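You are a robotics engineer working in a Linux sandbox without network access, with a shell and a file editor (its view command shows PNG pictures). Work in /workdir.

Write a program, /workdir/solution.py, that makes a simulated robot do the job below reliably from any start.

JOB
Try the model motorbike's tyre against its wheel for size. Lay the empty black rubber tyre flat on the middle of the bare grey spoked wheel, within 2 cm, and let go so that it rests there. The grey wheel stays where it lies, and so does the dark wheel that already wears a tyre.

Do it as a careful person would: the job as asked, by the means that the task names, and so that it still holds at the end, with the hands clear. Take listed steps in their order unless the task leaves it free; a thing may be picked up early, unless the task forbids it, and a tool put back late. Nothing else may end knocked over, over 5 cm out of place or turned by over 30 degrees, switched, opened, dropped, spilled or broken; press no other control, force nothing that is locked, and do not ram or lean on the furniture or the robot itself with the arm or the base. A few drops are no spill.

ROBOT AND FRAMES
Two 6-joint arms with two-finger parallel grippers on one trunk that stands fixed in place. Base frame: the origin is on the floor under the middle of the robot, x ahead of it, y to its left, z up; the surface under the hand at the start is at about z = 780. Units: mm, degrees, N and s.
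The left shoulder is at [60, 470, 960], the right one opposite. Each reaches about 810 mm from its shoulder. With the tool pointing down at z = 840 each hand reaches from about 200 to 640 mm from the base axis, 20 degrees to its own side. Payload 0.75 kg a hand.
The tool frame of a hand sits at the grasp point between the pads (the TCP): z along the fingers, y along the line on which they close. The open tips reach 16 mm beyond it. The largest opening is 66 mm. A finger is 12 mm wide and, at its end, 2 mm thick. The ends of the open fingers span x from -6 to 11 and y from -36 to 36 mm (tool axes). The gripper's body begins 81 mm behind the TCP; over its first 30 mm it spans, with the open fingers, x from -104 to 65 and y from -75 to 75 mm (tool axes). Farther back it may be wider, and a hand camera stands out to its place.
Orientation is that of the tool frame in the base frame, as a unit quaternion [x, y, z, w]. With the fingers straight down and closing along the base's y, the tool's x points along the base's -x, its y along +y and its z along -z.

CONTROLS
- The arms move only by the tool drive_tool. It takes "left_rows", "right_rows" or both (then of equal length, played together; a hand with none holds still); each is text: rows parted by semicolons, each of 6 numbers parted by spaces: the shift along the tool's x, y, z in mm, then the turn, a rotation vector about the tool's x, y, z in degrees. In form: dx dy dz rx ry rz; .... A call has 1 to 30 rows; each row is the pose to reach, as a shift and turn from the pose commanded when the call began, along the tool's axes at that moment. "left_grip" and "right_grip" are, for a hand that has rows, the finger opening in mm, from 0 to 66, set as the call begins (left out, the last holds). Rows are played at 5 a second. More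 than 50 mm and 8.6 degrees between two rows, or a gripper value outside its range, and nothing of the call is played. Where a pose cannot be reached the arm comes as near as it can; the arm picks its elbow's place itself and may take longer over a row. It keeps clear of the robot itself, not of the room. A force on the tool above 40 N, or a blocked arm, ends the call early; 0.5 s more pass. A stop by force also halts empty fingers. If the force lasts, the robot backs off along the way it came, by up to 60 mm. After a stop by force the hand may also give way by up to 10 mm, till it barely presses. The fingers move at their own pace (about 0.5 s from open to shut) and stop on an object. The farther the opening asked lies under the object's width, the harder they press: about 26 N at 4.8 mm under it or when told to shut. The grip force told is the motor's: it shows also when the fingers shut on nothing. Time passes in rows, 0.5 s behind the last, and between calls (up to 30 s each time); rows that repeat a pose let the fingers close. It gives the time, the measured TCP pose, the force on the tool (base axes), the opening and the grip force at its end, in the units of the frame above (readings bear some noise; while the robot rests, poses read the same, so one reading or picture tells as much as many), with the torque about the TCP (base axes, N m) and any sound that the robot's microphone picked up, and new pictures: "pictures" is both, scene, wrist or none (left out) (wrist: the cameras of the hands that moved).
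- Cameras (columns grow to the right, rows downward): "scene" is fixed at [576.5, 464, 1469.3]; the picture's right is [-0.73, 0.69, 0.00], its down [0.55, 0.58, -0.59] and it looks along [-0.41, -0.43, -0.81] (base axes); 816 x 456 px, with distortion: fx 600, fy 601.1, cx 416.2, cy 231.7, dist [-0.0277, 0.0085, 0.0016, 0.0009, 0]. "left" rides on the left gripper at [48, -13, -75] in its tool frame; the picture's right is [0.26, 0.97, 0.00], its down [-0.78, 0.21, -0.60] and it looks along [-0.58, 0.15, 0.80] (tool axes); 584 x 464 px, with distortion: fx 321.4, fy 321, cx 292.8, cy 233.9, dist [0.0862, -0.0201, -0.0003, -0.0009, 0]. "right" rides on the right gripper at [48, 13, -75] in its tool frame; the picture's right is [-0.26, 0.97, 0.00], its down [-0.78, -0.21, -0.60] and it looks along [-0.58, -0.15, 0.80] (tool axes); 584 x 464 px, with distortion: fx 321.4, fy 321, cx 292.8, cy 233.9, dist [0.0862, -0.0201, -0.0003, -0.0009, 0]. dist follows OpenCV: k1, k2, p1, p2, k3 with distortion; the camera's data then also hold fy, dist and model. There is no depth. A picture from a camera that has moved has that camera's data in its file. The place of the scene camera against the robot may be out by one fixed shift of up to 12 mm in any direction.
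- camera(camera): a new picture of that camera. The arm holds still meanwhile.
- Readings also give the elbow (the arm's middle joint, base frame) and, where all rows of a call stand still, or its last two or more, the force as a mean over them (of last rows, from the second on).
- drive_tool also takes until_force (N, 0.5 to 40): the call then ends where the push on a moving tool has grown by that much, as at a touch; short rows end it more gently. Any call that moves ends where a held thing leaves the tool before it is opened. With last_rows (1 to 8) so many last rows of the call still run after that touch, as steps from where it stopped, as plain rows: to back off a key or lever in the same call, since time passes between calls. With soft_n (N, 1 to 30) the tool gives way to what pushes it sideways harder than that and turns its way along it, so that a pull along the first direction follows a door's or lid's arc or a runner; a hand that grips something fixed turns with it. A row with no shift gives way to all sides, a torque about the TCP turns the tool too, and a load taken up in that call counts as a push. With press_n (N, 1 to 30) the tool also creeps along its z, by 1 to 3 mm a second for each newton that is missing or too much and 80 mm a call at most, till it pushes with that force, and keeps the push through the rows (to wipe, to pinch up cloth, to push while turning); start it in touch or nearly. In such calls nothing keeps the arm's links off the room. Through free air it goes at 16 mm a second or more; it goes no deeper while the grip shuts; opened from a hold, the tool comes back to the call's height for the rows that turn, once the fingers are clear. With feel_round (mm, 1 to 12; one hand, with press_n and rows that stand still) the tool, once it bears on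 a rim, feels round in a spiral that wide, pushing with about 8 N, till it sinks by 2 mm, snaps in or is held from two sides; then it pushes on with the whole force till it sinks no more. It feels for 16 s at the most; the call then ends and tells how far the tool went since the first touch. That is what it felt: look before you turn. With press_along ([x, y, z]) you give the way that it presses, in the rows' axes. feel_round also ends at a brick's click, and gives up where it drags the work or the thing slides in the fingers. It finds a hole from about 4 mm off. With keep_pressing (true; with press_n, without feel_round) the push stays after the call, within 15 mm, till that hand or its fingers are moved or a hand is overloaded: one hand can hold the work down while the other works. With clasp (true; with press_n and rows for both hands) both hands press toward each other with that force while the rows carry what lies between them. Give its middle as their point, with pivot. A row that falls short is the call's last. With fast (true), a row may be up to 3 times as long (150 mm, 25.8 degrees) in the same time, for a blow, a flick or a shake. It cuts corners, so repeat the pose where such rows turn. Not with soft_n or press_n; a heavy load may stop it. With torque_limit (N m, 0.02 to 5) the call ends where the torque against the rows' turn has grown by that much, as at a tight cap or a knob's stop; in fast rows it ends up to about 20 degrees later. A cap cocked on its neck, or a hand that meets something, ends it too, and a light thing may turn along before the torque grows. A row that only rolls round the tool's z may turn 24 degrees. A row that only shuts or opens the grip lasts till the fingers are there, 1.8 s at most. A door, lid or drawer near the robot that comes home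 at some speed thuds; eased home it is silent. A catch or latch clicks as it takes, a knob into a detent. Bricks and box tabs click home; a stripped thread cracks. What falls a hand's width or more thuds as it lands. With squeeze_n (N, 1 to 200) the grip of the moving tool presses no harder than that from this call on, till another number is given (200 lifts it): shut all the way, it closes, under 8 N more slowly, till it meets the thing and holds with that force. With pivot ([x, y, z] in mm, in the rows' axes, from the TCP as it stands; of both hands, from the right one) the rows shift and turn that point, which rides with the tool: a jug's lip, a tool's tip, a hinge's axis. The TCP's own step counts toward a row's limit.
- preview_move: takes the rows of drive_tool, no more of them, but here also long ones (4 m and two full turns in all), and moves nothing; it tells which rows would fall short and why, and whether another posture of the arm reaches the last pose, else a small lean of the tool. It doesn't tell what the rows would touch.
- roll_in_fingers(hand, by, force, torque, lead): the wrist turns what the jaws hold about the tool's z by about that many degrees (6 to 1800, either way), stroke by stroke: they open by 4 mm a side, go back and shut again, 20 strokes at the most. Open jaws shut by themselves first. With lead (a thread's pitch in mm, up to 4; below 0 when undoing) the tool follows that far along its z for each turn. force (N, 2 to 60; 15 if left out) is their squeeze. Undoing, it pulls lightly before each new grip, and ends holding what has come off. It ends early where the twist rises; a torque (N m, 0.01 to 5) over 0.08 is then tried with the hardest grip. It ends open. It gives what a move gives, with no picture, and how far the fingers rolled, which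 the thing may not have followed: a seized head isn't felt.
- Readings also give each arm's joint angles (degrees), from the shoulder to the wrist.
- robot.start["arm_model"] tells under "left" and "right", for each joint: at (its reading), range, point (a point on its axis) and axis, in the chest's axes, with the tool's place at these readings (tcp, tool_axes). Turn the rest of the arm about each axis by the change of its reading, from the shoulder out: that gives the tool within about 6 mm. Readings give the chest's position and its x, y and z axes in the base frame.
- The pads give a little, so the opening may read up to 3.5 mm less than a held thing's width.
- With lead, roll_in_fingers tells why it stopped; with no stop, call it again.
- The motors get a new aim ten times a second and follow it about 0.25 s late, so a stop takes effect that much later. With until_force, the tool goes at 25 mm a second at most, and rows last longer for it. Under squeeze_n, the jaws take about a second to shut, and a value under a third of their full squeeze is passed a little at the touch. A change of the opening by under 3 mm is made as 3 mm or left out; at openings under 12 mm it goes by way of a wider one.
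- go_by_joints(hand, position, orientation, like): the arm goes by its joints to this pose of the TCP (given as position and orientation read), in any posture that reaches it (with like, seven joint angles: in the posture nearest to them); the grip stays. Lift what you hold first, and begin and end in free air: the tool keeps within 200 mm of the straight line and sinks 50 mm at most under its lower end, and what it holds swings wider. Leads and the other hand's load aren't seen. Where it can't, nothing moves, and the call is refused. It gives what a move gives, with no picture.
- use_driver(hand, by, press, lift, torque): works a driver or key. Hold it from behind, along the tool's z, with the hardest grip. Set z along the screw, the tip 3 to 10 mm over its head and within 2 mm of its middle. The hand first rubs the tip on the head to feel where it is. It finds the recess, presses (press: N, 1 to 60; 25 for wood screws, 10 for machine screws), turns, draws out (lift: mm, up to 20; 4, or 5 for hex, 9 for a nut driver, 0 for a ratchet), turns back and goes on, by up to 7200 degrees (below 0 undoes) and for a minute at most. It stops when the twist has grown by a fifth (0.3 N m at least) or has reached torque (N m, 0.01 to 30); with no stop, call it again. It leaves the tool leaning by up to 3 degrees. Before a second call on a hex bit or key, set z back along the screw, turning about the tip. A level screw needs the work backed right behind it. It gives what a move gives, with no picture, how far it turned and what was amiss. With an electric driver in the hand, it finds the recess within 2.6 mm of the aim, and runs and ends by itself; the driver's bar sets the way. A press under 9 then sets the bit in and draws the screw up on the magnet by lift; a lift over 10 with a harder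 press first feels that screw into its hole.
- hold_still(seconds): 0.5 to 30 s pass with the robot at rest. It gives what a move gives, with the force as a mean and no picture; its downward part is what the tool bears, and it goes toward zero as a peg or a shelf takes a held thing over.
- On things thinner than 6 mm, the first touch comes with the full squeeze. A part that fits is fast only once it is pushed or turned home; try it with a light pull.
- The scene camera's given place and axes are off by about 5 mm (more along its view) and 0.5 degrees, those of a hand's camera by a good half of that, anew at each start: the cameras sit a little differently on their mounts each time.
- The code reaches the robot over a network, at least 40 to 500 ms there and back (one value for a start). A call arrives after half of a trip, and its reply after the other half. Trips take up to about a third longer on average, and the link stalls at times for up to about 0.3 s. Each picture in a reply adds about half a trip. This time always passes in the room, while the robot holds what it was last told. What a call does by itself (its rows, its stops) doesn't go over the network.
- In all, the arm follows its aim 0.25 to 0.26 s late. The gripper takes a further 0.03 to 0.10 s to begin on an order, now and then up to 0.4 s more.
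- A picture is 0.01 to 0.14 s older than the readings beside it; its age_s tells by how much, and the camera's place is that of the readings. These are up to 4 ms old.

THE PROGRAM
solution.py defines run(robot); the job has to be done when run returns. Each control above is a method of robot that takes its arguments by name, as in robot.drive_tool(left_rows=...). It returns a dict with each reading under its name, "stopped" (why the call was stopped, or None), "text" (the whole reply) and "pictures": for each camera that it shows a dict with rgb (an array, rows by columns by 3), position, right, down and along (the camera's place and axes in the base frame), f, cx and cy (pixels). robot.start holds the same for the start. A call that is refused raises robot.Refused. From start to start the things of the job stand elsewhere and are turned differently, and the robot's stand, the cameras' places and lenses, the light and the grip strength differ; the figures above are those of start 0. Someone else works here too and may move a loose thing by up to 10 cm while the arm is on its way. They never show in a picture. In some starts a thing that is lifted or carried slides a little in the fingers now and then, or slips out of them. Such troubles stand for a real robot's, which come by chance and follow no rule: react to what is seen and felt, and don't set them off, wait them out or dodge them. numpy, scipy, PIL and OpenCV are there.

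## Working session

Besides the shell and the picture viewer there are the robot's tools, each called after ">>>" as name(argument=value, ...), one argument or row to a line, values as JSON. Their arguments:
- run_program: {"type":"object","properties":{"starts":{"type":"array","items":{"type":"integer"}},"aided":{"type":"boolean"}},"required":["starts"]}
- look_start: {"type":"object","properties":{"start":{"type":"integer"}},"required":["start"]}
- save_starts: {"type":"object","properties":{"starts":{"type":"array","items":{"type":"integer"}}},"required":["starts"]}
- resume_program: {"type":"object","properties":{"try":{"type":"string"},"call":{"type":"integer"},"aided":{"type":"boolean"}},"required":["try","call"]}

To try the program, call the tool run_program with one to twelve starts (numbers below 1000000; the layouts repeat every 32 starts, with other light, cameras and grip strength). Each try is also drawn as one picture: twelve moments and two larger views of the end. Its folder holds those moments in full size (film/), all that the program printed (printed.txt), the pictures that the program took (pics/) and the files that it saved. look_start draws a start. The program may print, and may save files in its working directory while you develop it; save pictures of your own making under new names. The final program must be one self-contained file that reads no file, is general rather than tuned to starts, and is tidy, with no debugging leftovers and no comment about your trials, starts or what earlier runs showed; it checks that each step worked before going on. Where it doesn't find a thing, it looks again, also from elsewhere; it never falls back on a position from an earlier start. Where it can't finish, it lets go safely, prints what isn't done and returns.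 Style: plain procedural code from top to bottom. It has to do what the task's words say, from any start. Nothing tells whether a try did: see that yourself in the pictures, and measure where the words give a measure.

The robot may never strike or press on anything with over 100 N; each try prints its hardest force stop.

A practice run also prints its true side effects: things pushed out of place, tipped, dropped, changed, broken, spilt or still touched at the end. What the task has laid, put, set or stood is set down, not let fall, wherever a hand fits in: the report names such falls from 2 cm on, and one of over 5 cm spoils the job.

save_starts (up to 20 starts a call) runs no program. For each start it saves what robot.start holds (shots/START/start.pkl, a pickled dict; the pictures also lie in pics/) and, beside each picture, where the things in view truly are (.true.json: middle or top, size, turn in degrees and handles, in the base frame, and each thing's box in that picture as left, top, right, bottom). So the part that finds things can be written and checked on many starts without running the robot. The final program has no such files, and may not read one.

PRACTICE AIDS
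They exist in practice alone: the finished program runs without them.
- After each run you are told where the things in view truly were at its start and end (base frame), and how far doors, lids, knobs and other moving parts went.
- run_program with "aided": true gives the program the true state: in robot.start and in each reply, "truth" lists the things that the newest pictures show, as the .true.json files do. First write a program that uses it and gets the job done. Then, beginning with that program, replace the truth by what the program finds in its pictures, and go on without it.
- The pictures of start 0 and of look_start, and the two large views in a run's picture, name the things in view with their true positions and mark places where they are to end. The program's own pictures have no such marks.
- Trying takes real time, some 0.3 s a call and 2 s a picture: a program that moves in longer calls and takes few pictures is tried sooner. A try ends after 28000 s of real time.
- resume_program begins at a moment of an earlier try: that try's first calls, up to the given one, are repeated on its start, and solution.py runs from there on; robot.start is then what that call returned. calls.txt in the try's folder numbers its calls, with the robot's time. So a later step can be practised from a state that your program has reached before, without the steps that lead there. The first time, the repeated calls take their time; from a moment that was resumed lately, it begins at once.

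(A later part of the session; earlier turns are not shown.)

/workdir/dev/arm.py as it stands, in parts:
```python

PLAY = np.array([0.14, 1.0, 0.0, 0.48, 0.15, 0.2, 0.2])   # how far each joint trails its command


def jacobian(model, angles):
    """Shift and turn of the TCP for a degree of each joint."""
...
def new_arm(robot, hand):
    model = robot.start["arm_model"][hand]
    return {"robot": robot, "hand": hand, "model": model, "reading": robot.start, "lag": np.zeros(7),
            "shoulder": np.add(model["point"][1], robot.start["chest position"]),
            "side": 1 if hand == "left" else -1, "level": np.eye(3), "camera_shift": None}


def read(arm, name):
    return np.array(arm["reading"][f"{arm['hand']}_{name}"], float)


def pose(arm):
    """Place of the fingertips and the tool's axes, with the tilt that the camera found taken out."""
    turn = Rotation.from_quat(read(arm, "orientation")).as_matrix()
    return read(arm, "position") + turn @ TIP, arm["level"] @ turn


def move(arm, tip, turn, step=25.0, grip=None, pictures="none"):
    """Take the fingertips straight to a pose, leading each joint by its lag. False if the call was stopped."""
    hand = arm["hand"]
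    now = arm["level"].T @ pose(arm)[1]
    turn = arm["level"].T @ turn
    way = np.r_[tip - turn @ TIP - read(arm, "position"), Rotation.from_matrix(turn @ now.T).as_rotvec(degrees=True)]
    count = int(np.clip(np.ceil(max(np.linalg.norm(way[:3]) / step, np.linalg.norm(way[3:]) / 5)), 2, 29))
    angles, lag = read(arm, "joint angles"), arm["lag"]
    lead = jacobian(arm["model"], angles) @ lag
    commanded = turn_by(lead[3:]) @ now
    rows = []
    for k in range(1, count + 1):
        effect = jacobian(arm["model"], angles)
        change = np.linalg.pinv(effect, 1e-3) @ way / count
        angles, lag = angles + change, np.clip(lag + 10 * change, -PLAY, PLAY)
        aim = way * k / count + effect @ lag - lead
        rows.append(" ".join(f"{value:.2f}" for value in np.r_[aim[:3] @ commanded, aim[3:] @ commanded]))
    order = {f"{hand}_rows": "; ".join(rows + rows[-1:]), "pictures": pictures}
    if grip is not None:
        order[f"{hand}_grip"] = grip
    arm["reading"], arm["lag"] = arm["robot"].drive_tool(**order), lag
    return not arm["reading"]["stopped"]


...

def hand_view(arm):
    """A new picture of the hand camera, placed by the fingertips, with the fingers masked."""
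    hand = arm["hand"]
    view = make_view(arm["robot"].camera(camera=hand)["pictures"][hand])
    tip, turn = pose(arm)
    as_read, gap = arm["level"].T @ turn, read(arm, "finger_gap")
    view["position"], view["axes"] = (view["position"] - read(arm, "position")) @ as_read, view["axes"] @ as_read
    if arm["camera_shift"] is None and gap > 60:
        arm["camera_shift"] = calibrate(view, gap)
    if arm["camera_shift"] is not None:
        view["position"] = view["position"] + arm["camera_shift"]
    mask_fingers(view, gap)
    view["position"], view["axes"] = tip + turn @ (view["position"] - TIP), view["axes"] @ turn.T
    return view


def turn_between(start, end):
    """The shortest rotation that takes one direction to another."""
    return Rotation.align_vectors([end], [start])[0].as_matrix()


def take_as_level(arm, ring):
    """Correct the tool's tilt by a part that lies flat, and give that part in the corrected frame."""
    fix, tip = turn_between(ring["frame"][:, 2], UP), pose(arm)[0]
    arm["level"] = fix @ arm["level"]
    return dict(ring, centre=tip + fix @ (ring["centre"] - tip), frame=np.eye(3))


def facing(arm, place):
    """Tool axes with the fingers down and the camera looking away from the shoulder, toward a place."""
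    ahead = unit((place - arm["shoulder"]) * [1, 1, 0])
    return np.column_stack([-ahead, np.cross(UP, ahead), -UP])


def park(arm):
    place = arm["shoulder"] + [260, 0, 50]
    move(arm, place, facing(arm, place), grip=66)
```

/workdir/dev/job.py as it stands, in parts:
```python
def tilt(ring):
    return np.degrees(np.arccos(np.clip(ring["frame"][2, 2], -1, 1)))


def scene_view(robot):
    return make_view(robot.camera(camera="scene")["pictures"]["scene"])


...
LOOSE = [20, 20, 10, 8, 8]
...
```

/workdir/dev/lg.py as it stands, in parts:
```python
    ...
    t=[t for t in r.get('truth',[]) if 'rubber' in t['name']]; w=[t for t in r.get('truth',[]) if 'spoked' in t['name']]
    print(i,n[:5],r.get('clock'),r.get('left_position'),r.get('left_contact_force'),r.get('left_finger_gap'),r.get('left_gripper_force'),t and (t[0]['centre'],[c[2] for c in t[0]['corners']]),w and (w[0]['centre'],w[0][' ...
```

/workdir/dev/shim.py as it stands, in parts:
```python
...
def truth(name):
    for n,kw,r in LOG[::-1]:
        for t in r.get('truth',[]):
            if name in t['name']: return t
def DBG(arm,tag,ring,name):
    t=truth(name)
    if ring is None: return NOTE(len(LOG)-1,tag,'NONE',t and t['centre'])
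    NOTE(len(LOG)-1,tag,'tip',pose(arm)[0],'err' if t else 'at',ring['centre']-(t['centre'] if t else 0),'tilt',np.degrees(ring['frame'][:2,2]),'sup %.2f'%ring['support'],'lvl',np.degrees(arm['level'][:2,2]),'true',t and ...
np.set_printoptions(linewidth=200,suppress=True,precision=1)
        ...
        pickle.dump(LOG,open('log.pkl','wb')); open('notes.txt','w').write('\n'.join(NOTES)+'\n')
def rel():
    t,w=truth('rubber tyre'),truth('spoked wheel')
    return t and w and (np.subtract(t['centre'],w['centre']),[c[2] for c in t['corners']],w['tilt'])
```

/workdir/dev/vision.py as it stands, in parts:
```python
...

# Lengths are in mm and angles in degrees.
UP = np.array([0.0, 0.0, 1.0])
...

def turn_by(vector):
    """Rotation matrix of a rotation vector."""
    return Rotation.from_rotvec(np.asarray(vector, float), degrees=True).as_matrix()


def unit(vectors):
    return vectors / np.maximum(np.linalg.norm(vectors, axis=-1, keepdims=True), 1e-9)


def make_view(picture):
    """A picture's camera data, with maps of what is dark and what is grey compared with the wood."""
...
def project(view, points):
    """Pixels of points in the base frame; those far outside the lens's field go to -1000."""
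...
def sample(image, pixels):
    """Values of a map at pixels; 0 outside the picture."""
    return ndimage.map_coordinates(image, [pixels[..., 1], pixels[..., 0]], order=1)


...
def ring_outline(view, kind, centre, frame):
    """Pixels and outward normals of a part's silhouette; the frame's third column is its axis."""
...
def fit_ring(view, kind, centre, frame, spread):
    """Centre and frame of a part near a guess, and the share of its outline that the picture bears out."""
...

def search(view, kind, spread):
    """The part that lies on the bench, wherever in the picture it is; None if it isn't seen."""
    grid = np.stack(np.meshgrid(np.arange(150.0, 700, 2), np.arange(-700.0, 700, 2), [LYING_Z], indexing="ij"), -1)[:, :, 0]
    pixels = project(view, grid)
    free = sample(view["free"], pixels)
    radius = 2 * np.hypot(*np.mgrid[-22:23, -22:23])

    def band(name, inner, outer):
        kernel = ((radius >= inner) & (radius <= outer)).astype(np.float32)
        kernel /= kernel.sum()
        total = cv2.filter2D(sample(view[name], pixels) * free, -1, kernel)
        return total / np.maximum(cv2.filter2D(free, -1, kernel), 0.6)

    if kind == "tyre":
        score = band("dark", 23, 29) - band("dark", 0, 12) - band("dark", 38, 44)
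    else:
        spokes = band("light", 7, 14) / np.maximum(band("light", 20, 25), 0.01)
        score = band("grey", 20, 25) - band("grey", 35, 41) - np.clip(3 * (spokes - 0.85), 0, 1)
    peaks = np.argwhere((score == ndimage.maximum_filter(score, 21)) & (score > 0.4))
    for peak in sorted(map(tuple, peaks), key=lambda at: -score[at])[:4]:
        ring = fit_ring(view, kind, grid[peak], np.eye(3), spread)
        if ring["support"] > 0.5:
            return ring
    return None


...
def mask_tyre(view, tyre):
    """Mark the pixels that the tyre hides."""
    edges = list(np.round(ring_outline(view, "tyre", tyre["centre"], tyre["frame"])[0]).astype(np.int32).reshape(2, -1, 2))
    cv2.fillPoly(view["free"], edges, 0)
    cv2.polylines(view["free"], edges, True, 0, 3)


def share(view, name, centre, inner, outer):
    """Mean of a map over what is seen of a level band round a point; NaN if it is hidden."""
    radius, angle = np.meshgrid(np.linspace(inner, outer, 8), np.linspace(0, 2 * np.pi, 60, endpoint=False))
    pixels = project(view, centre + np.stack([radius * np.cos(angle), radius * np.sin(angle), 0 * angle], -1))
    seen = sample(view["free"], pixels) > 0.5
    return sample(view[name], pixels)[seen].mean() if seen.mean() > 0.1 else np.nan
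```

View /workdir/pics/w.png

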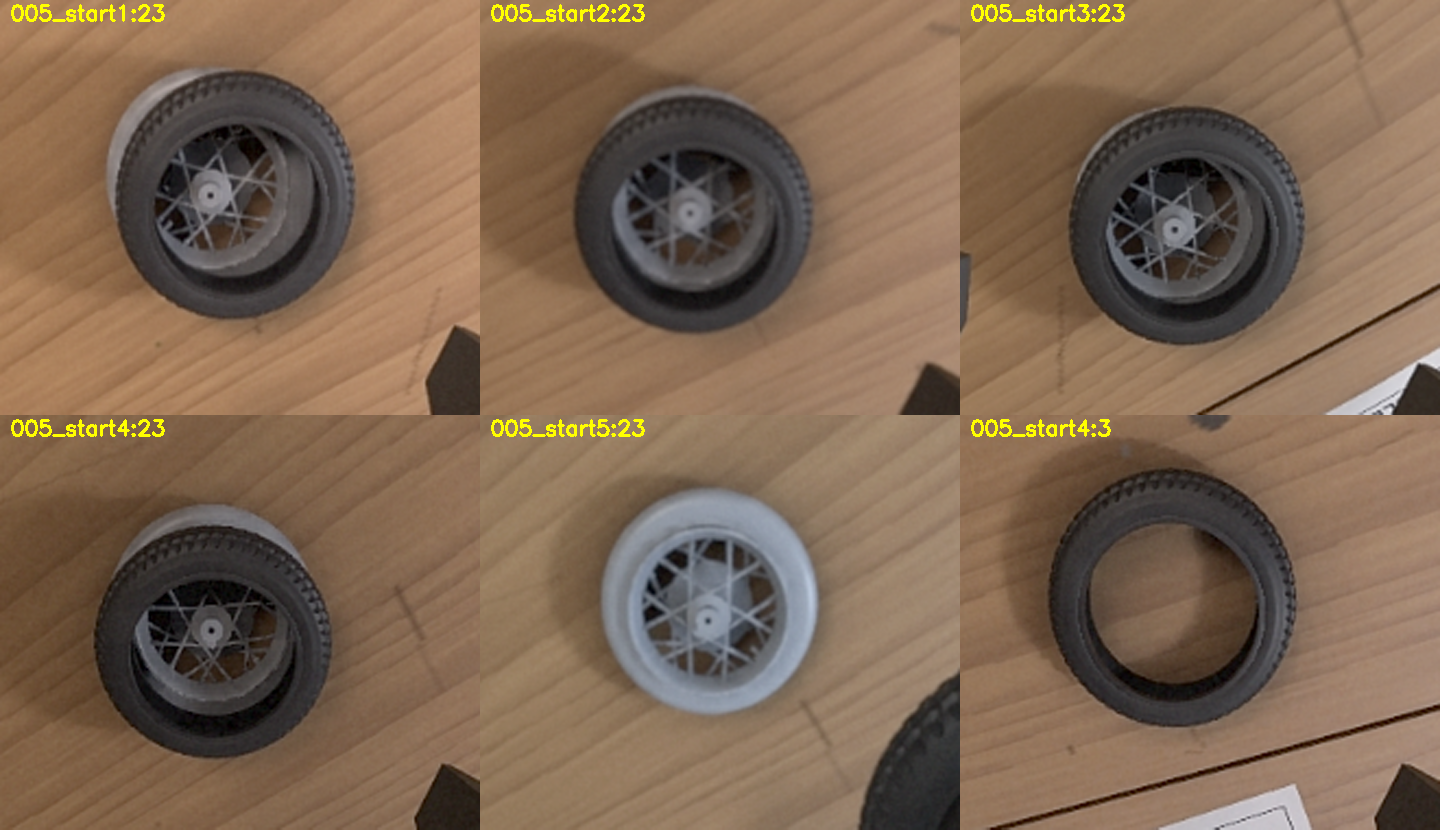

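```bash
cd /workdir/dev && cat > lag.py <<'E'
import pickle,sys,numpy as np
exec(open('vision.py').read()+open('arm.py').read())
np.set_printoptions(linewidth=200,suppress=True,precision=2,floatmode='fixed',sign=' ')
L=pickle.load(open(f'/workdir/runs/{sys.argv[1]}/log.pkl','rb'))
S=L[0][2]; M=S['arm_model']['left']
P=np.array(S['left_position']); R=Rotation.from_quat(S['left_orientation']).as_matrix()
q0=np.array(S['left_joint angles'])
for i,(n,kw,r) in enumerate(L[:int(sys.argv[2])]):
    if n=='drive_tool' and 'left_rows' in kw:
        row=np.array(kw['left_rows'].split(';')[-1].split(),float)
        P=P+R@row[:3]; R=R@turn_by(row[3:])
    elif n!='hold_still': continue
    q=np.array(r['left_joint angles']); Rm=Rotation.from_quat(r['left_orientation']).as_matrix()
    d=np.r_[P-r['left_position'],Rotation.from_matrix(R@Rm.T).as_rotvec(degrees=True)]
    lag=np.linalg.pinv(jacobian(M,q),1e-3)@d
    print('%2d %5.1f'%(i,r['clock']),'dq',(q-q0)[[0,1,3,4,5,6]].round(1),'lag',lag[[0,1,3,4,5,6]],'cart',d[:3].round(1)); q0=q
if len(sys.argv)>3: print(np.array(M['point']),M['tcp'],M['range'])
E
python lag.py 005_start3 23 1; python lag.py 006_start5 36
python - <<'E'
import json,glob,numpy as np
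for s in range(20):
    T=json.load(open(glob.glob(f'/workdir/shots/{s}/pics/*scene*.true.json')[0]))
    T=T if isinstance(T,list) else T.get('things',T)
    w=[t for t in T if 'spoked' in t['name']][0]['centre']; d=[(t['name'],t['centre'][:2]) for t in T if ('wheel' in t['name'] and 'spoked' not in t['name'] and 'scroll' not in t['name']) or 'engine' in t['name']]
    print(s,w[:2],round(np.hypot(w[0]-60,w[1]-470)),[(n[:12],c) for n,c in d])
E
```

```text
 2   7.8 dq [ -4.20  24.40   0.30  -0.40 -24.70 -38.70] lag [-0.25  0.50 -0.69  0.19  0.10 -0.51] cart [ 3.10 -0.50 -0.70]
 4  10.6 dq [ 5.00  7.60 -3.00 -4.00 -2.60  7.20] lag [ 0.15  0.47 -0.47 -0.14 -0.09  0.13] cart [ 1.10 -2.00 -1.80]
 6  12.6 dq [-0.60  1.60  1.60  1.10 -3.50 -1.00] lag [-0.19  0.23  0.94  0.19 -0.74 -0.22] cart [-2.40  3.10 -6.20]
 8  14.6 dq [-0.10  2.00  1.00  0.30 -3.20 -0.20] lag [-0.20  0.41  0.82  0.25 -0.60 -0.15] cart [-2.80  3.40 -7.00]
10  16.9 dq [-0.20  0.00  0.10  0.30 -0.10 -0.20] lag [-0.12  0.35  0.78  0.03 -0.66  0.04] cart [-2.30  3.00 -6.30]
11  18.6 dq [ 0.30 -3.40 -1.20 -0.60  4.50  0.40] lag [ 0.21 -1.99 -0.03 -0.25 -0.24  0.47] cart [ 3.70 -4.30 16.60]
13  21.1 dq [  3.60  21.90 -42.10   6.90  21.20 -11.50] lag [ 0.01 -0.37  0.86  0.44 -0.73 -0.31] cart [-1.30 -0.90 -0.70]
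15  24.1 dq [ 6.70 -5.10 11.70 -1.50 -7.60  6.80] lag [ 0.19 -2.40  1.00 -0.00 -0.66  0.02] cart [ 0.60 -3.50 18.10]
17  26.0 dq [ 0.20  0.70 -1.10 -0.20 -0.60 -0.60] lag [ 0.20  0.12  0.09  0.01 -0.43 -0.08] cart [-1.00 -1.90 -1.60]
19  28.6 dq [ 0.10  0.90  1.00 -0.10 -1.00  0.40] lag [ 0.14  0.30  0.67  0.07 -0.29  0.40] cart [-3.30  1.40 -6.20]
20  30.3 dq [ 0.10  0.20  0.00 -0.40  0.00  0.20] lag [ 0.07  0.13  0.61  0.39 -0.20  0.25] cart [-3.30  0.80 -4.20]
21  32.3 dq [ 0.10 -2.30 -3.70  0.00  6.60  0.20] lag [-0.03 -2.67  0.38  0.27 -0.45  0.23] cart [ 2.70 -4.30 23.90]
22  33.8 dq [-0.50 -7.60  4.00 -6.00  2.50  0.50] lag [-0.18 -2.29  0.99  0.15 -0.24  0.00] cart [  0.20   1.60  16.40]
[[ 60.00 470.00 -48.00]
 [ 60.00 470.00   0.00]
 [ 60.00 470.00   0.00]
 [113.70 426.30 297.90]
 [268.60 300.10 305.50]
 [346.10 237.00 309.30]
 [345.20 237.50 204.50]] [344.5, 238.0, 109.5] [[-175.0, 175.0], [-104.0, 70.0], [0.0, 0.0], [2.0, 178.0], [-175.0, 175.0], [-105.0, 126.0], [-175.0, 175.0]]
 2   7.3 dq [ 12.40  27.00  -6.10  -0.60 -21.00 -23.20] lag [ 0.12  0.41 -0.10  0.26 -0.54 -0.35] cart [ 0.50 -2.60 -2.80]
 4   9.7 dq [ 2.90  8.90 -4.80 -0.90 -2.20  4.60] lag [ 0.22  0.24 -0.06 -0.11 -0.53  0.06] cart [ 0.40 -2.30 -1.80]
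 6  11.1 dq [-0.10  1.60  1.30  0.20 -2.80 -0.70] lag [-0.45  0.20  1.13  0.82 -1.01 -0.54] cart [-2.30  3.40 -6.80]
 8  12.7 dq [-0.60  1.90  1.30  1.10 -3.60 -0.70] lag [-0.32  0.63  0.46  0.74 -0.29 -0.49] cart [-2.60  2.60 -7.20]
10  15.6 dq [-0.20  0.10  0.20  0.50 -0.10 -0.40] lag [-0.09  0.43  0.41  0.19 -0.34  0.02] cart [-1.90  1.80 -5.30]
11  17.2 dq [ 0.20 -2.80 -1.80 -0.60  4.30  0.70] lag [ 0.15 -1.96  0.07 -0.02 -0.22  0.09] cart [ 3.00 -3.90 15.90]
12  22.8 dq [ 0.10 -0.10 -0.20 -0.20  0.10  0.20] lag [ 0.16 -1.85  0.36  0.12 -0.30  0.04] cart [ 1.30 -3.20 13.70]
14  25.2 dq [ 0.50  3.00  1.70 -0.40 -3.70  0.60] lag [ 0.07  0.20  0.66  0.13 -0.21 -0.14] cart [-3.70  1.80 -4.50]
15  27.6 dq [ 0.00  0.00  0.10 -0.10  0.00  0.00] lag [ 0.05  0.17  0.69  0.25 -0.24 -0.22] cart [-3.80  1.60 -4.30]
16  28.8 dq [-0.70 -1.70 -0.50  0.80  1.70 -1.30] lag [ 0.08 -1.75 -0.57  0.28  0.39 -0.09] cart [ 4.30 -5.20 16.90]
18  30.3 dq [ 0.20  1.60  0.40 -0.30 -1.80  0.40] lag [ 0.44  0.34  0.37  0.12 -0.05  0.26] cart [-4.90 -1.20 -4.40]
20  33.1 dq [ 0.10  0.10  0.20 -0.10 -0.20  0.30] lag [ 0.33  0.28  0.20  0.19  0.03  0.10] cart [-3.70 -1.20 -3.20]
21  34.9 dq [ 0.00 -3.20 -1.60  0.20  4.70 -0.30] lag [-0.03 -1.70 -0.34  0.27 -0.18 -0.12] cart [ 4.70 -4.50 15.40]
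22  40.5 dq [-0.10 -0.10 -0.30  0.00  0.10  0.00] lag [-0.01 -1.48 -0.15  0.28 -0.23 -0.22] cart [ 3.40 -3.70 12.80]
24  42.9 dq [ 0.60  3.20  1.90 -1.30 -4.40  1.50] lag [ 0.28  0.26  0.55 -0.09 -0.49  0.16] cart [-3.20  0.00 -4.60]
25  45.4 dq [ 0.10  0.00  0.00 -0.20  0.00  0.10] lag [ 0.29  0.31  0.42 -0.04 -0.30  0.10] cart [-3.30 -0.20 -4.40]
26  46.5 dq [-0.20 -1.60 -0.60  1.10  1.60 -1.40] lag [-0.33 -1.89 -0.16  0.48 -0.05 -0.23] cart [ 5.40 -2.70 16.20]
28  48.0 dq [-0.80  1.20  0.90  1.00 -2.20 -0.90] lag [-0.21  0.39  0.65  0.41 -0.35 -0.03] cart [-2.80  2.80 -6.00]
30  50.8 dq [-0.10  0.10  0.10  0.20 -0.10  0.00] lag [-0.10  0.26  0.54  0.19 -0.29 -0.06] cart [-2.30  2.10 -4.50]
31  52.4 dq [ 0.20 -2.90 -1.60 -0.70  4.10  0.00] lag [-0.04 -1.95  0.02  0.43  0.19 -0.14] cart [ 2.20 -3.00 16.00]
32  58.0 dq [ 0.10 -0.20 -0.20  0.00  0.50  0.00] lag [-0.07 -1.84  0.37  0.38 -0.38 -0.04] cart [ 2.10 -2.40 13.40]
34  60.5 dq [-1.70  2.20  3.00  4.50 -5.10 -3.40] lag [-0.02  0.28  0.89  0.41 -0.87  0.12] cart [-3.30  1.30 -6.10]
35  63.1 dq [ 0.00  0.00  0.10 -0.10  0.00  0.00] lag [-0.07  0.27  0.88  0.53 -0.87  0.02] cart [-3.20  1.20 -5.90]
0 [438.0, 141.0] 501 [('grey model e', [404.0, -42.0])]
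1 [364.0, 80.0] 494 [('grey model e', [438.0, -31.0])]
2 [386.0, 168.0] 444 [('grey model e', [438.0, 14.0])]
3 [427.0, 59.0] 551 [('grey model e', [402.0, -92.0])]
4 [381.0, 74.0] 510 [('grey model e', [317.0, -92.0])]
5 [366.0, 111.0] 472 [('grey model e', [318.0, -92.0])]
6 [373.0, 83.0] 498 [('grey model e', [387.0, -92.0])]
7 [368.0, 61.0] 512 [('grey model e', [336.0, -92.0])]
8 [320.0, 109.0] 445 [('grey model e', [311.0, 8.0])]
9 [376.0, 71.0] 509 [('grey model e', [312.0, -92.0])]
10 [448.0, 49.0] 573 [('grey model e', [438.0, -211.0])]
11 [320.0, 56.0] 489 [('grey model e', [375.0, -92.0])]
12 [376.0, 50.0] 526 [('grey model e', [438.0, -147.0])]
13 [361.0, -11.0] 567 [('grey model e', [438.0, -31.0])]
14 [302.0, 34.0] 499 [('grey model e', [438.0, -40.0])]
15 [384.0, 72.0] 513 [('grey model e', [438.0, -188.0])]
16 [386.0, 117.0] 481 [('grey model e', [438.0, -97.0])]
17 [327.0, -6.0] 546 [('grey model e', [438.0, -188.0])]
18 [361.0, 130.0] 454 [('grey model e', [376.0, -92.0])]
19 [340.0, 27.0] 524 [('grey model e', [438.0, -58.0])]
```

```bash
cd /workdir/dev && cat > off.py <<'E'
import pickle,sys,time,numpy as np
exec(open('vision.py').read()+open('arm.py').read()+open('job.py').read())
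np.set_printoptions(linewidth=200,suppress=True,precision=1)
def NOTE(*a): print(*a)
def DBG(*a): pass
_C={}
def log(run):
    if run not in _C: _C[run]=pickle.load(open(f'/workdir/runs/{run}/log.pkl','rb'))
    return _C[run]
class Fake:
    def __init__(s,L): s.L=L; s.start=L[0][2]
    def camera(s,camera): return s.L[s.i][2]
def load_view(run,i,hand='left'):
    L=log(run); rb=Fake(L); arm=new_arm(rb,hand)
    first=[k for k,l in enumerate(L) if l[0]=='camera' and hand in l[2]['pictures']][0]
    for k in (first,i):
        rb.i=k; arm['reading']=[l[2] for l in L[:k] if f'{hand}_position' in l[2]][-1]; v=hand_view(arm)
    return arm,v
def true_at(run,i,name):
    for n,kw,r in log(run)[i::-1]:
        for t in r.get('truth',[]):
            if name in t['name']: return t
def true_tilt(t):
    c=np.array(t['corners']); n=unit(np.cross(c[2]-c[0],c[3]-c[1])); return np.degrees(np.arccos(abs(n[2])))
E
python - <<'E'
exec(open('off.py').read())
for run in ['005_start1','005_start2','005_start3','005_start4','004_start1']:
    L=log(run)
    for i,(n,kw,r) in enumerate(L):
        if n=='camera' and 'left' in r['pictures'] and i>10:
            rd=[l[2] for l in L[:i] if 'left_position' in l[2]][-1]
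            t,w=true_at(run,i,'rubber'),true_at(run,i,'spoked')
            if rd['left_finger_gap']>60 and rd['left_position'][2]<930 and np.linalg.norm(np.subtract(rd['left_position'][:2],t['centre'][:2]))<50:
                arm,v=load_view(run,i)
                f=fit_ring(v,'tyre',np.array(t['centre'])+[3,3,0],np.eye(3),LOOSE)
                print(run,i,'rel',np.subtract(t['centre'],w['centre']),'tilt %.0f'%true_tilt(t),'| err',f['centre']-t['centre'],'tilt %.0f'%tilt(f),'sup %.2f'%f['support'])
E
```

```text
005_start1 23 rel [ 6.  5. 12.] tilt 6 | err [ 2.5 -0.8 -1.6] tilt 5 sup 0.76
005_start1 55 rel [ 6.  5. 12.] tilt 6 | err [ 0.8 -0.4 -2. ] tilt 5 sup 0.78
005_start1 87 rel [ 6.  5. 12.] tilt 6 | err [ 0.9 -0.8 -2.2] tilt 5 sup 0.81
005_start1 119 rel [ 6.  5. 12.] tilt 6 | err [ 1.  -0.3 -2.2] tilt 5 sup 0.80
005_start1 151 rel [ 6.  5. 12.] tilt 6 | err [ 1.2 -0.3 -2.3] tilt 5 sup 0.76
005_start1 183 rel [ 6.  5. 12.] tilt 6 | err [ 0.8 -0.6 -2.1] tilt 5 sup 0.78
005_start1 215 rel [ 6.  5. 12.] tilt 6 | err [ 0.5 -0.6 -2. ] tilt 5 sup 0.76
005_start1 247 rel [ 6.  5. 12.] tilt 6 | err [ 0.2 -0.3 -2. ] tilt 5 sup 0.75
005_start1 279 rel [ 6.  5. 12.] tilt 6 | err [ 0.9 -0.4 -2. ] tilt 5 sup 0.81
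005_start2 23 rel [ 2.  0. 12.] tilt 4 | err [  5.7  -3.7 -16.2] tilt 26 sup 0.54
005_start2 57 rel [ 2.  0. 12.] tilt 4 | err [0.8 5.5 8.2] tilt 42 sup 0.35
005_start2 91 rel [ 2.  0. 12.] tilt 4 | err [  4.2  -2.2 -11.5] tilt 39 sup 0.40
005_start2 125 rel [ 2.  0. 12.] tilt 4 | err [  4.1  -2.3 -11.3] tilt 39 sup 0.42
005_start2 157 rel [ 2.  0. 12.] tilt 4 | err [0.4 5.  5.4] tilt 43 sup 0.36
005_start2 191 rel [ 2.  0. 12.] tilt 4 | err [  5.8  -2.5 -14.6] tilt 32 sup 0.55
005_start2 225 rel [ 2.  0. 12.] tilt 4 | err [  3.9  -1.8 -11.1] tilt 38 sup 0.44
005_start2 257 rel [ 2.  0. 12.] tilt 4 | err [ 4.3 -0.6 -9.4] tilt 34 sup 0.44
005_start2 291 rel [ 2.  0. 12.] tilt 4 | err [ 4.3  0.2 -7. ] tilt 35 sup 0.42
005_start3 23 rel [ 2.  3. 12.] tilt 4 | err [ 7.8  6.4 -3.3] tilt 1 sup 0.81
005_start4 23 rel [ 4. -2. 12.] tilt 5 | err [ 1.7  4.8 -0.9] tilt 7 sup 0.78
004_start1 35 rel [-23. -17.   7.] tilt 20 | err [ 2.3 -0.4 -0.9] tilt 22 sup 0.82
```

```bash
cd /workdir/dev && cat >> off.py <<'E'
def draw(v,ring,kind='tyre',box=(190,30,410,220),name=None):
    x0,y0,x1,y1=box; s=480/(x1-x0)
    im=((v['rgb'][...,::-1]/255.)**.7*255).astype(np.uint8) if name is None else cv2.cvtColor((np.clip(v[name],0,1)*255).astype(np.uint8),cv2.COLOR_GRAY2BGR)
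    im=cv2.resize(im[y0:y1,x0:x1],None,fx=s,fy=s,interpolation=cv2.INTER_CUBIC)
    if ring:
        for p in ring_outline(v,kind,ring['centre'],ring['frame'])[0]: cv2.circle(im,tuple(np.round((p-[x0,y0]+.5)*s-.5).astype(int)),1,(0,255,255),-1)
    return im
def save(ims,n=3):
    ims=list(ims)
    while len(ims)%n: ims.append(ims[0]*0)
    cv2.imwrite('/workdir/pics/w.png',np.vstack([np.hstack(ims[i:i+n]) for i in range(0,len(ims),n)]))
E
python - <<'E'
exec(open('off.py').read())
ims=[]
for run,i in [('005_start2',23),('005_start1',23)]:
    arm,v=load_view(run,i); t=true_at(run,i,'rubber')
    f=fit_ring(v,'tyre',np.array(t['centre'])+[3,3,0],np.eye(3),LOOSE)
    ims+=[draw(v,f),draw(v,None,name='dark'),draw(v,None,name='red')]
save(ims)
E
```

```text
(no output)
```

View /workdir/pics/w.png

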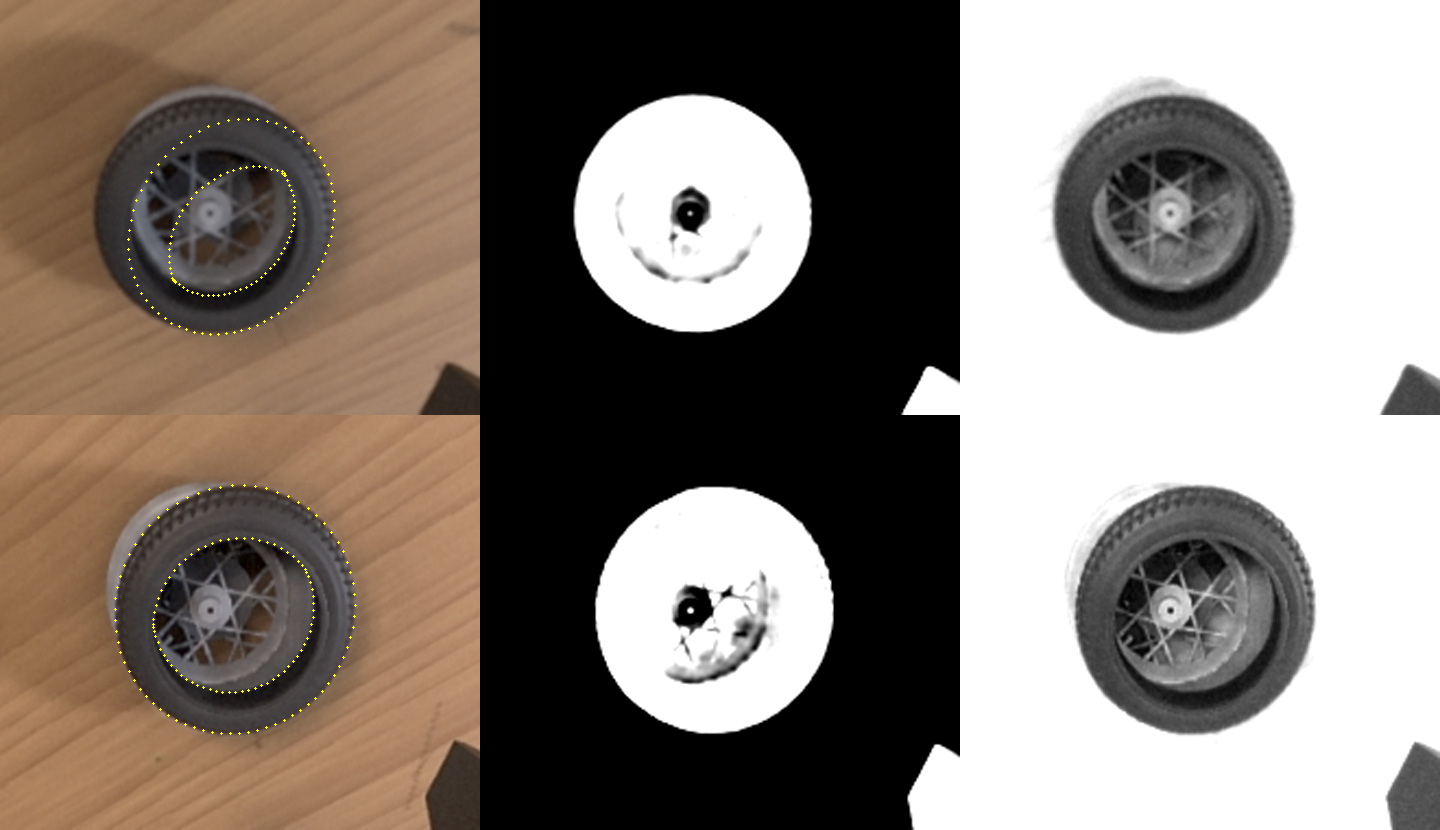

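```bash
cd /workdir/dev && mkdir -p v1 && cp vision.py arm.py job.py shim.py v1/ && python - <<'E'
s=open('vision.py').read()
old=s[s.index('# Lengths are in mm'):s.index('def turn_by')]
new='''# Lengths are in mm, angles in degrees and forces in N.
UP = np.array([0.0, 0.0, 1.0])
LYING_Z = 787.0            # middle of a part that lies on the bench
WALL_RADIUS = 25.5         # middle of the tyre's wall
WALL_GAP = (3.0, 14.0)     # finger openings at which the wall is held
# Outlines of the parts: radius and half height of the core, its rounding, outer (1) or inner (-1).
OUTLINES = {"tyre": [(24.7, 0.0, 6.5, 1), (22.5, 4.5, 1.0, -1)], "wheel": [(22.5, 0.0, 5.5, 1)]}
# How far a part may be from a guess (x, y, z and two tilts), in the scene's and in a hand's picture.
SCENE_SPREAD = [20, 20, 0.3, 1, 1]
HAND_SPREAD = [20, 20, 10, 8, 8]

TIP = np.array([4.4, 0.0, 16.0])   # midway between the fingertips, tool axes
# Outline of a finger's end, seen from the hand camera: tool axes, y counted from the pad outward.
FINGER = np.array([[-7.8, 2.0, -4.0], [-0.5, 0.0, 16.0], [9.3, 0.0, 16.0], [9.3, 2.6, 16.0], [13.3, 11.1, -4.0]])
PLAY = np.array([0.14, 1.0, 0.0, 0.48, 0.15, 0.2, 0.2])   # how far each joint trails its command

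WIDE, ASTRIDE = 66.0, 26.0   # finger openings: full, and either side of the wall
SQUEEZE = 7.0                # light, so that the fingertips don't sink into the rubber
GRIP_DEPTH = 3.5             # fingertips below the tyre's middle
CARRY = 36.0                 # lift of the carried tyre
RELEASE = 14.5               # tyre's middle above the wheel's as the fingers open
MAX_OFFSET, MAX_TILT = 10.0, 12.0   # what counts as flat on the middle of the wheel
TRIES = 10


'''
s=s.replace(old,new)
s=s.replace('''def search(view, kind, spread):
    """The part that lies on the bench, wherever in the picture it is; None if it isn't seen."""''','''def search(view, kind, spread, wheel_at=None):
    """A part, wherever on the bench the picture shows it, or None. Away from wheel_at a tyre must be empty."""''')
s=s.replace('''        score = band("dark", 23, 29) - band("dark", 0, 12) - band("dark", 38, 44)
''','''        away = True if wheel_at is None else np.linalg.norm((grid - wheel_at)[..., :2], axis=-1) > 45
        score = band("dark", 23, 29) - band("dark", 38, 44) - away * band("dark", 0, 12)
''')
s+='''

def hub_offset(view, tyre):
    """How far the wheel's bright hub lies from the tyre's middle; infinite if no wheel fills the hole."""
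    steps = np.arange(-30.0, 31)
    offsets = np.stack(np.meshgrid(steps, steps, [-4.0], indexing="ij"), -1)[:, :, 0]
    radius = np.linalg.norm(offsets[..., :2], axis=-1)
    pixels = project(view, tyre["centre"] + offsets)
    light = sample(view["light"] * view["neutral"], pixels)
    contrast = (ndimage.gaussian_filter(light, 2.5) / (ndimage.gaussian_filter(light, 7) + 0.02)) * (radius < 16)
    NOTE('   hub', radius.flat[contrast.argmax()].round(1), 'contrast %.2f' % contrast.max(), 'neutral %.2f' % sample(view["neutral"], pixels)[radius < 19].mean(), 'tilt %.0f' % tilt(tyre))
    if contrast.max() < 1.2 or sample(view["neutral"], pixels)[radius < 19].mean() < 0.6:
        return np.inf
    return radius.flat[contrast.argmax()]
'''
open('vision.py','w').write(s)

s=open('arm.py').read()
s=s.replace('''PLAY = np.array([0.14, 1.0, 0.0, 0.48, 0.15, 0.2, 0.2])   # how far each joint trails its command


''','')
old=s[s.index('def move('):s.index('def hand_view')]
new='''def move(arm, tip, turn, step=20.0, grip=None):
    """Take the fingertips straight to a pose, leading each joint by its lag. False if the move was stopped."""
    hand = arm["hand"]
    now, goal = arm["level"].T @ pose(arm)[1], arm["level"].T @ turn
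    way = np.r_[tip - goal @ TIP - read(arm, "position"), Rotation.from_matrix(goal @ now.T).as_rotvec(degrees=True)]
    count = int(np.ceil(max(2, np.linalg.norm(way[:3]) / step, np.linalg.norm(way[3:]) / 4.5)))
    angles, lag = read(arm, "joint angles"), arm["lag"]
    lead = jacobian(arm["model"], angles) @ lag
    commanded = turn_by(lead[3:]) @ now
    rows = []
    for k in range(1, min(count, 29) + 1):
        effect = jacobian(arm["model"], angles)
        change = np.linalg.pinv(effect, 1e-3) @ way / count
        angles, lag = angles + change, np.clip(lag + 10 * change, -PLAY, PLAY)
        aim = way * k / count + effect @ lag - lead
        rows.append(" ".join(f"{value:.2f}" for value in np.r_[aim[:3] @ commanded, aim[3:] @ commanded]))
    order = {f"{hand}_rows": "; ".join(rows + rows[-1:])}
    if grip is not None:
        order[f"{hand}_grip"] = grip
    arm["reading"], arm["lag"] = arm["robot"].drive_tool(**order), lag
    return not arm["reading"]["stopped"] and (len(rows) == count or move(arm, tip, turn, step))


def set_grip(arm, opening):
    """Open or shut the fingers with the arm at rest; give the opening reached."""
    hand = arm["hand"]
    order = {f"{hand}_rows": "; ".join(["0 0 0 0 0 0"] * 3), f"{hand}_grip": opening}
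    arm["reading"] = arm["robot"].drive_tool(squeeze_n=SQUEEZE, **order)
    return read(arm, "finger_gap")


'''
s=s.replace(old,new)
old=s[s.index('def park('):]
new='''def reach(arm, place):
    return np.linalg.norm((place - arm["shoulder"])[:2])


def park(arm):
    """Open the hand and raise it in front of its shoulder, clear of the work and of the scene camera's view."""
    place = arm["shoulder"] + [260, 0, 50]
    if np.linalg.norm(pose(arm)[0] - place) > 20:
        move(arm, place, facing(arm, place), grip=WIDE)
'''
s=s.replace(old,new)
open('arm.py','w').write(s)
E
cat > job.py <<'E'


def tilt(ring):
    return np.degrees(np.arccos(np.clip(ring["frame"][2, 2], -1, 1)))


def scene_view(robot):
    return make_view(robot.camera(camera="scene")["pictures"]["scene"])


def note_places(view, places, spread):
    """Add the parts that are still missing from places, as far as this view shows them."""
    for kind in ("wheel", "tyre"):
        if kind not in places:
            ring = search(view, kind, spread, places.get("wheel"))
            if ring:
                places[kind] = ring["centre"]
    NOTE('places', places)
    return len(places) == 2


def survey(arms, places):
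    """Look for the missing parts: with the scene camera, then along the bench with each hand's."""
    for arm in arms:
        park(arm)
    if note_places(scene_view(arms[0]["robot"]), places, SCENE_SPREAD):
        return True
    for arm in arms:
        for heading in range(0, 61, 15):
            spot = arm["shoulder"] + turn_by([0, 0, -arm["side"] * heading]) @ [440, 0, -30]
            move(arm, spot, facing(arm, spot))
            if note_places(hand_view(arm), places, HAND_SPREAD):
                return True
        park(arm)
    return False


def look_at_tyre(arm, places):
    """Hover over the tyre with open fingers; give the view and the tyre, or None for it."""
    place = places.pop("tyre")
    for _ in range(3):
        turn = facing(arm, place)
        move(arm, place + 90 * UP + 15 * turn[:, 0], turn, grip=WIDE)
        view = hand_view(arm)
        tyre = search(view, "tyre", HAND_SPREAD, places["wheel"])
        DBG(arm, 'hover', tyre, 'rubber tyre')
        if tyre is None:
            break
        if np.linalg.norm(tyre["centre"] - place) < 30:
            places["tyre"] = tyre["centre"]
            return view, tyre
        place = tyre["centre"]
    return view, None


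def pick_up(arm, view, tyre):
    """Take the tyre by its wall and lift it. False if the fingers didn't get it."""
    def clutter(yaw):
        outward = -turn_by([0, 0, yaw]) @ facing(arm, tyre["centre"])[:, 1]
        spots = [tyre["centre"] + distance * outward for distance in (12, 43)]
        return np.nansum([share(view, "neutral", spot, 0, 9) for spot in spots]) + abs(yaw) / 300

    mask_tyre(view, tyre)
    upright = turn_by([0, 0, min(range(-150, 151, 30), key=clutter)]) @ facing(arm, tyre["centre"])
    for height in (40, 18, -GRIP_DEPTH, -GRIP_DEPTH):
        if height > 0 and tilt(tyre) < 7:
            tyre = take_as_level(arm, tyre)
        turn = turn_between(UP, tyre["frame"][:, 2]) @ upright
        if not move(arm, tyre["centre"] + turn @ [0, -WALL_RADIUS, -height], turn, step=10, grip=ASTRIDE):
            return False
        tyre = fit_ring(hand_view(arm), "tyre", tyre["centre"], tyre["frame"], [10, 10, 10, 3, 3])
        DBG(arm, 'h%g' % height, tyre, 'rubber tyre')
        if tyre["support"] < 0.35:
            return False
        tip, turn = pose(arm)
        held = {"centre": (tyre["centre"] - tip) @ turn, "frame": turn.T @ tyre["frame"]}
        if np.all(np.abs(held["centre"] - [0, WALL_RADIUS, -GRIP_DEPTH]) < [5, 5, 2]):
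            break
    else:
        return False
    NOTE('   grip miss', held["centre"] - [0, WALL_RADIUS, -GRIP_DEPTH])
    if not WALL_GAP[0] < set_grip(arm, 0) < WALL_GAP[1]:
        return False
    arm.update(held=dict(held, centre=np.array([0, WALL_RADIUS, -GRIP_DEPTH])), taken_at=(tip, turn))
    move(arm, tip + CARRY * UP, upright, step=10)
    return True


def held_tyre(arm):
    """Where the tyre in the fingers is, by its last measured seat in them."""
    tip, turn = pose(arm)
    return tip + turn @ arm["held"]["centre"], turn @ arm["held"]["frame"]


def look_past_tyre(arm):
    """Measure how the tyre sits in the fingers; give the view with it masked, or None if it isn't seen there."""
    if read(arm, "finger_gap") < WALL_GAP[0]:
        return None
    view, (tip, turn) = hand_view(arm), pose(arm)
    tyre = fit_ring(view, "tyre", *held_tyre(arm), [4, 2, 4, 8, 8])
    DBG(arm, 'held', tyre, 'rubber tyre')
    NOTE('      inhand', (tyre["centre"] - tip) @ turn, np.degrees(tyre['frame'][:, 2] @ turn)[:2], read(arm, 'finger_gap'))
    if tyre["support"] < 0.25:
        return None
    arm["held"] = {"centre": (tyre["centre"] - tip) @ turn, "frame": turn.T @ tyre["frame"]}
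    mask_tyre(view, tyre)
    return view


def carry(arm, centre, upright, step=20.0):
    """Bring the held tyre's middle to a point, with the tyre level."""
    turn = turn_between(upright @ arm["held"]["frame"][:, 2], UP) @ upright
    return move(arm, centre - turn @ arm["held"]["centre"], turn, step)


def lower_onto_wheel(arm, places):
    """Carry the tyre to the wheel and lower it to the rim. False if the wheel or the tyre is lost."""
    if look_past_tyre(arm) is None:
        return False
    height = held_tyre(arm)[0][2]
    for _ in range(5):
        upright = facing(arm, places["wheel"])
        carry(arm, np.r_[places["wheel"][:2], height] + upright @ [-5, 60, 0], upright)
        view = look_past_tyre(arm)
        if view is None:
            return False
        seen = search(view, "wheel", HAND_SPREAD)
        DBG(arm, 'wheel', seen, 'spoked wheel')
        wheel = seen or search(scene_view(arm["robot"]), "wheel", SCENE_SPREAD)
        expected = places.pop("wheel")
        if wheel is None:
            return False
        places["wheel"] = wheel["centre"]
        if seen is None or np.linalg.norm((wheel["centre"] - expected)[:2]) > 20:
            continue
        wheel = take_as_level(arm, wheel)
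        for above in (34, 23):
            carry(arm, wheel["centre"] + above * UP, upright, step=10)
            view = look_past_tyre(arm)
            if view is None:
                return False
            rim = fit_ring(view, "wheel", wheel["centre"], np.eye(3), [6, 6, 0.3, 0.3, 0.3])
            DBG(arm, 'wheel%d' % above, rim, 'spoked wheel')
            if rim["support"] > 0.1:
                wheel = rim
        if wheel is rim:
            carry(arm, wheel["centre"] + RELEASE * UP, upright, step=3)
            NOTE('   RELEASE', rel())
            return True
        carry(arm, np.r_[wheel["centre"][:2], height], upright, step=10)
    return False


def put_back(arm):
    """Lower the tyre to where it was taken from."""
    tip, turn = arm["taken_at"]
    move(arm, np.r_[pose(arm)[0][:2], tip[2] + CARRY], pose(arm)[1], step=10)
    for height in (CARRY, 12, 2):
        if not move(arm, tip + height * UP, turn, step=10):
            return


def let_go(arm):
    """Open the fingers a little and draw them straight up."""
    set_grip(arm, ASTRIDE)
    NOTE('   OPENED', rel())
    tip, turn = pose(arm)
    move(arm, tip + 30 * UP, turn, step=10)
    NOTE('   RISEN', rel())


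def run(robot):
    arms = [new_arm(robot, hand) for hand in ("left", "right")]
    places = {}
    note_places(make_view(robot.start["pictures"]["scene"]), places, SCENE_SPREAD)
    for _ in range(TRIES):
        if len(places) < 2 and not survey(arms, places):
            break
        arm, other = sorted(arms, key=lambda arm: max(reach(arm, place) for place in places.values()))
        park(other)
        view, tyre = look_at_tyre(arm, places)
        if tyre is None:
            continue
        offset = hub_offset(view, tyre)
        if offset < MAX_OFFSET and tilt(tyre) < MAX_TILT:
            park(arm)
            print(f"Done: the tyre rests on the wheel, {offset:.0f} mm from its middle.")
            return
        if pick_up(arm, view, tyre):
            if not lower_onto_wheel(arm, places) and read(arm, "finger_gap") > WALL_GAP[0]:
                NOTE('PUT BACK')
                put_back(arm)
            centre = held_tyre(arm)[0]
            places["tyre"] = np.r_[centre[:2], min(centre[2], LYING_Z + RELEASE)]
        let_go(arm)
    print("Not done: the tyre is not on the wheel.")
E
python - <<'E'
s=open('shim.py').read()
s=s[:s.index('def rel():')]+'''def rel():
    t,w=truth('rubber tyre'),truth('spoked wheel')
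    if not (t and w): return None
    c=np.array(t['corners']); n=unit(np.cross(c[2]-c[0],c[3]-c[1]))
    return np.subtract(t['centre'],w['centre']).tolist(),'tilt',round(float(np.degrees(np.arccos(abs(n[2]))))),'wheel',w['centre'],w['tilt']
'''
open('shim.py','w').write(s)
E
python - <<'E'
exec(open('off.py').read())
for run,i in [('005_start1',23),('005_start2',23),('005_start2',57),('005_start3',23),('005_start4',23),('004_start1',35),('005_start4',3),('005_start2',3)]:
    arm,v=load_view(run,i); t,w=true_at(run,i,'rubber'),true_at(run,i,'spoked')
    t0=time.time(); f=search(v,'tyre',HAND_SPREAD,np.array(w['centre'])); 
    print(run,i,'rel',np.subtract(t['centre'],w['centre']),'tilt %.0f'%true_tilt(t),f and ('| err',f['centre']-t['centre'],'sup %.2f'%f['support']),'%.2fs'%(time.time()-t0)); f and hub_offset(v,f)
E
```

```text
005_start1 23 rel [ 6.  5. 12.] tilt 6 ('| err', array([ 2.5, -0.8, -1.6]), 'sup 0.76') 0.26s
   hub 5.4 contrast 1.77 neutral 0.92 tilt 5
005_start2 23 rel [ 2.  0. 12.] tilt 4 ('| err', array([-3.8, -4.3, -1.6]), 'sup 0.78') 0.26s
   hub 2.2 contrast 1.76 neutral 0.90 tilt 6
005_start2 57 rel [ 2.  0. 12.] tilt 4 ('| err', array([-3.4, -3.5, -0.9]), 'sup 0.79') 0.28s
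   hub 2.2 contrast 1.79 neutral 0.87 tilt 6
005_start3 23 rel [ 2.  3. 12.] tilt 4 ('| err', array([ 7.8,  6.4, -3.3]), 'sup 0.81') 0.26s
   hub 2.2 contrast 1.80 neutral 0.89 tilt 1
005_start4 23 rel [ 4. -2. 12.] tilt 5 ('| err', array([ 1.7,  4.8, -0.9]), 'sup 0.78') 0.27s
   hub 4.5 contrast 1.90 neutral 0.90 tilt 7
004_start1 35 rel [-23. -17.   7.] tilt 20 ('| err', array([ 8.4, -0.5, -3.9]), 'sup 0.53') 0.32s
   hub 8.6 contrast 1.68 neutral 0.56 tilt 9
005_start4 3 rel [ 59. 126.   0.] tilt 0 ('| err', array([-0.2,  4.6, -1.8]), 'sup 0.94') 0.21s
   hub 15.8 contrast 0.20 neutral 0.00 tilt 3
005_start2 3 rel [54. 82.  0.] tilt 0 ('| err', array([-2.9, -4. , -1.8]), 'sup 0.94') 0.20s
   hub 15.8 contrast 0.26 neutral 0.00 tilt 2
```

```bash
cd /workdir/dev && python - <<'E'
exec(open('off.py').read())
ims=[]
for run,i in [('004_start1',35)]:
    arm,v=load_view(run,i); t,w=true_at(run,i,'rubber'),true_at(run,i,'spoked')
    f=search(v,'tyre',HAND_SPREAD,np.array(w['centre']))
    g=fit_ring(v,'tyre',f['centre'],f['frame'],HAND_SPREAD); print(g['support'],tilt(g),g['centre']-t['centre'])
    g=fit_ring(v,'tyre',g['centre'],g['frame'],HAND_SPREAD); print(g['support'],tilt(g),g['centre']-t['centre'])
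    c=project(v,f['centre']).astype(int); box=(max(0,c[0]-110),max(0,c[1]-95),max(0,c[0]-110)+220,max(0,c[1]-95)+190)
    ims+=[draw(v,f,box=box),draw(v,g,name='dark',box=box),draw(v,None,name='neutral',box=box)]
save(ims)
E
```

```text
0.5625 10.207958777802872 [ 8.2 -1.  -3.8]
0.5486111111111112 10.328877698901728 [ 8.1 -0.8 -3.2]
```

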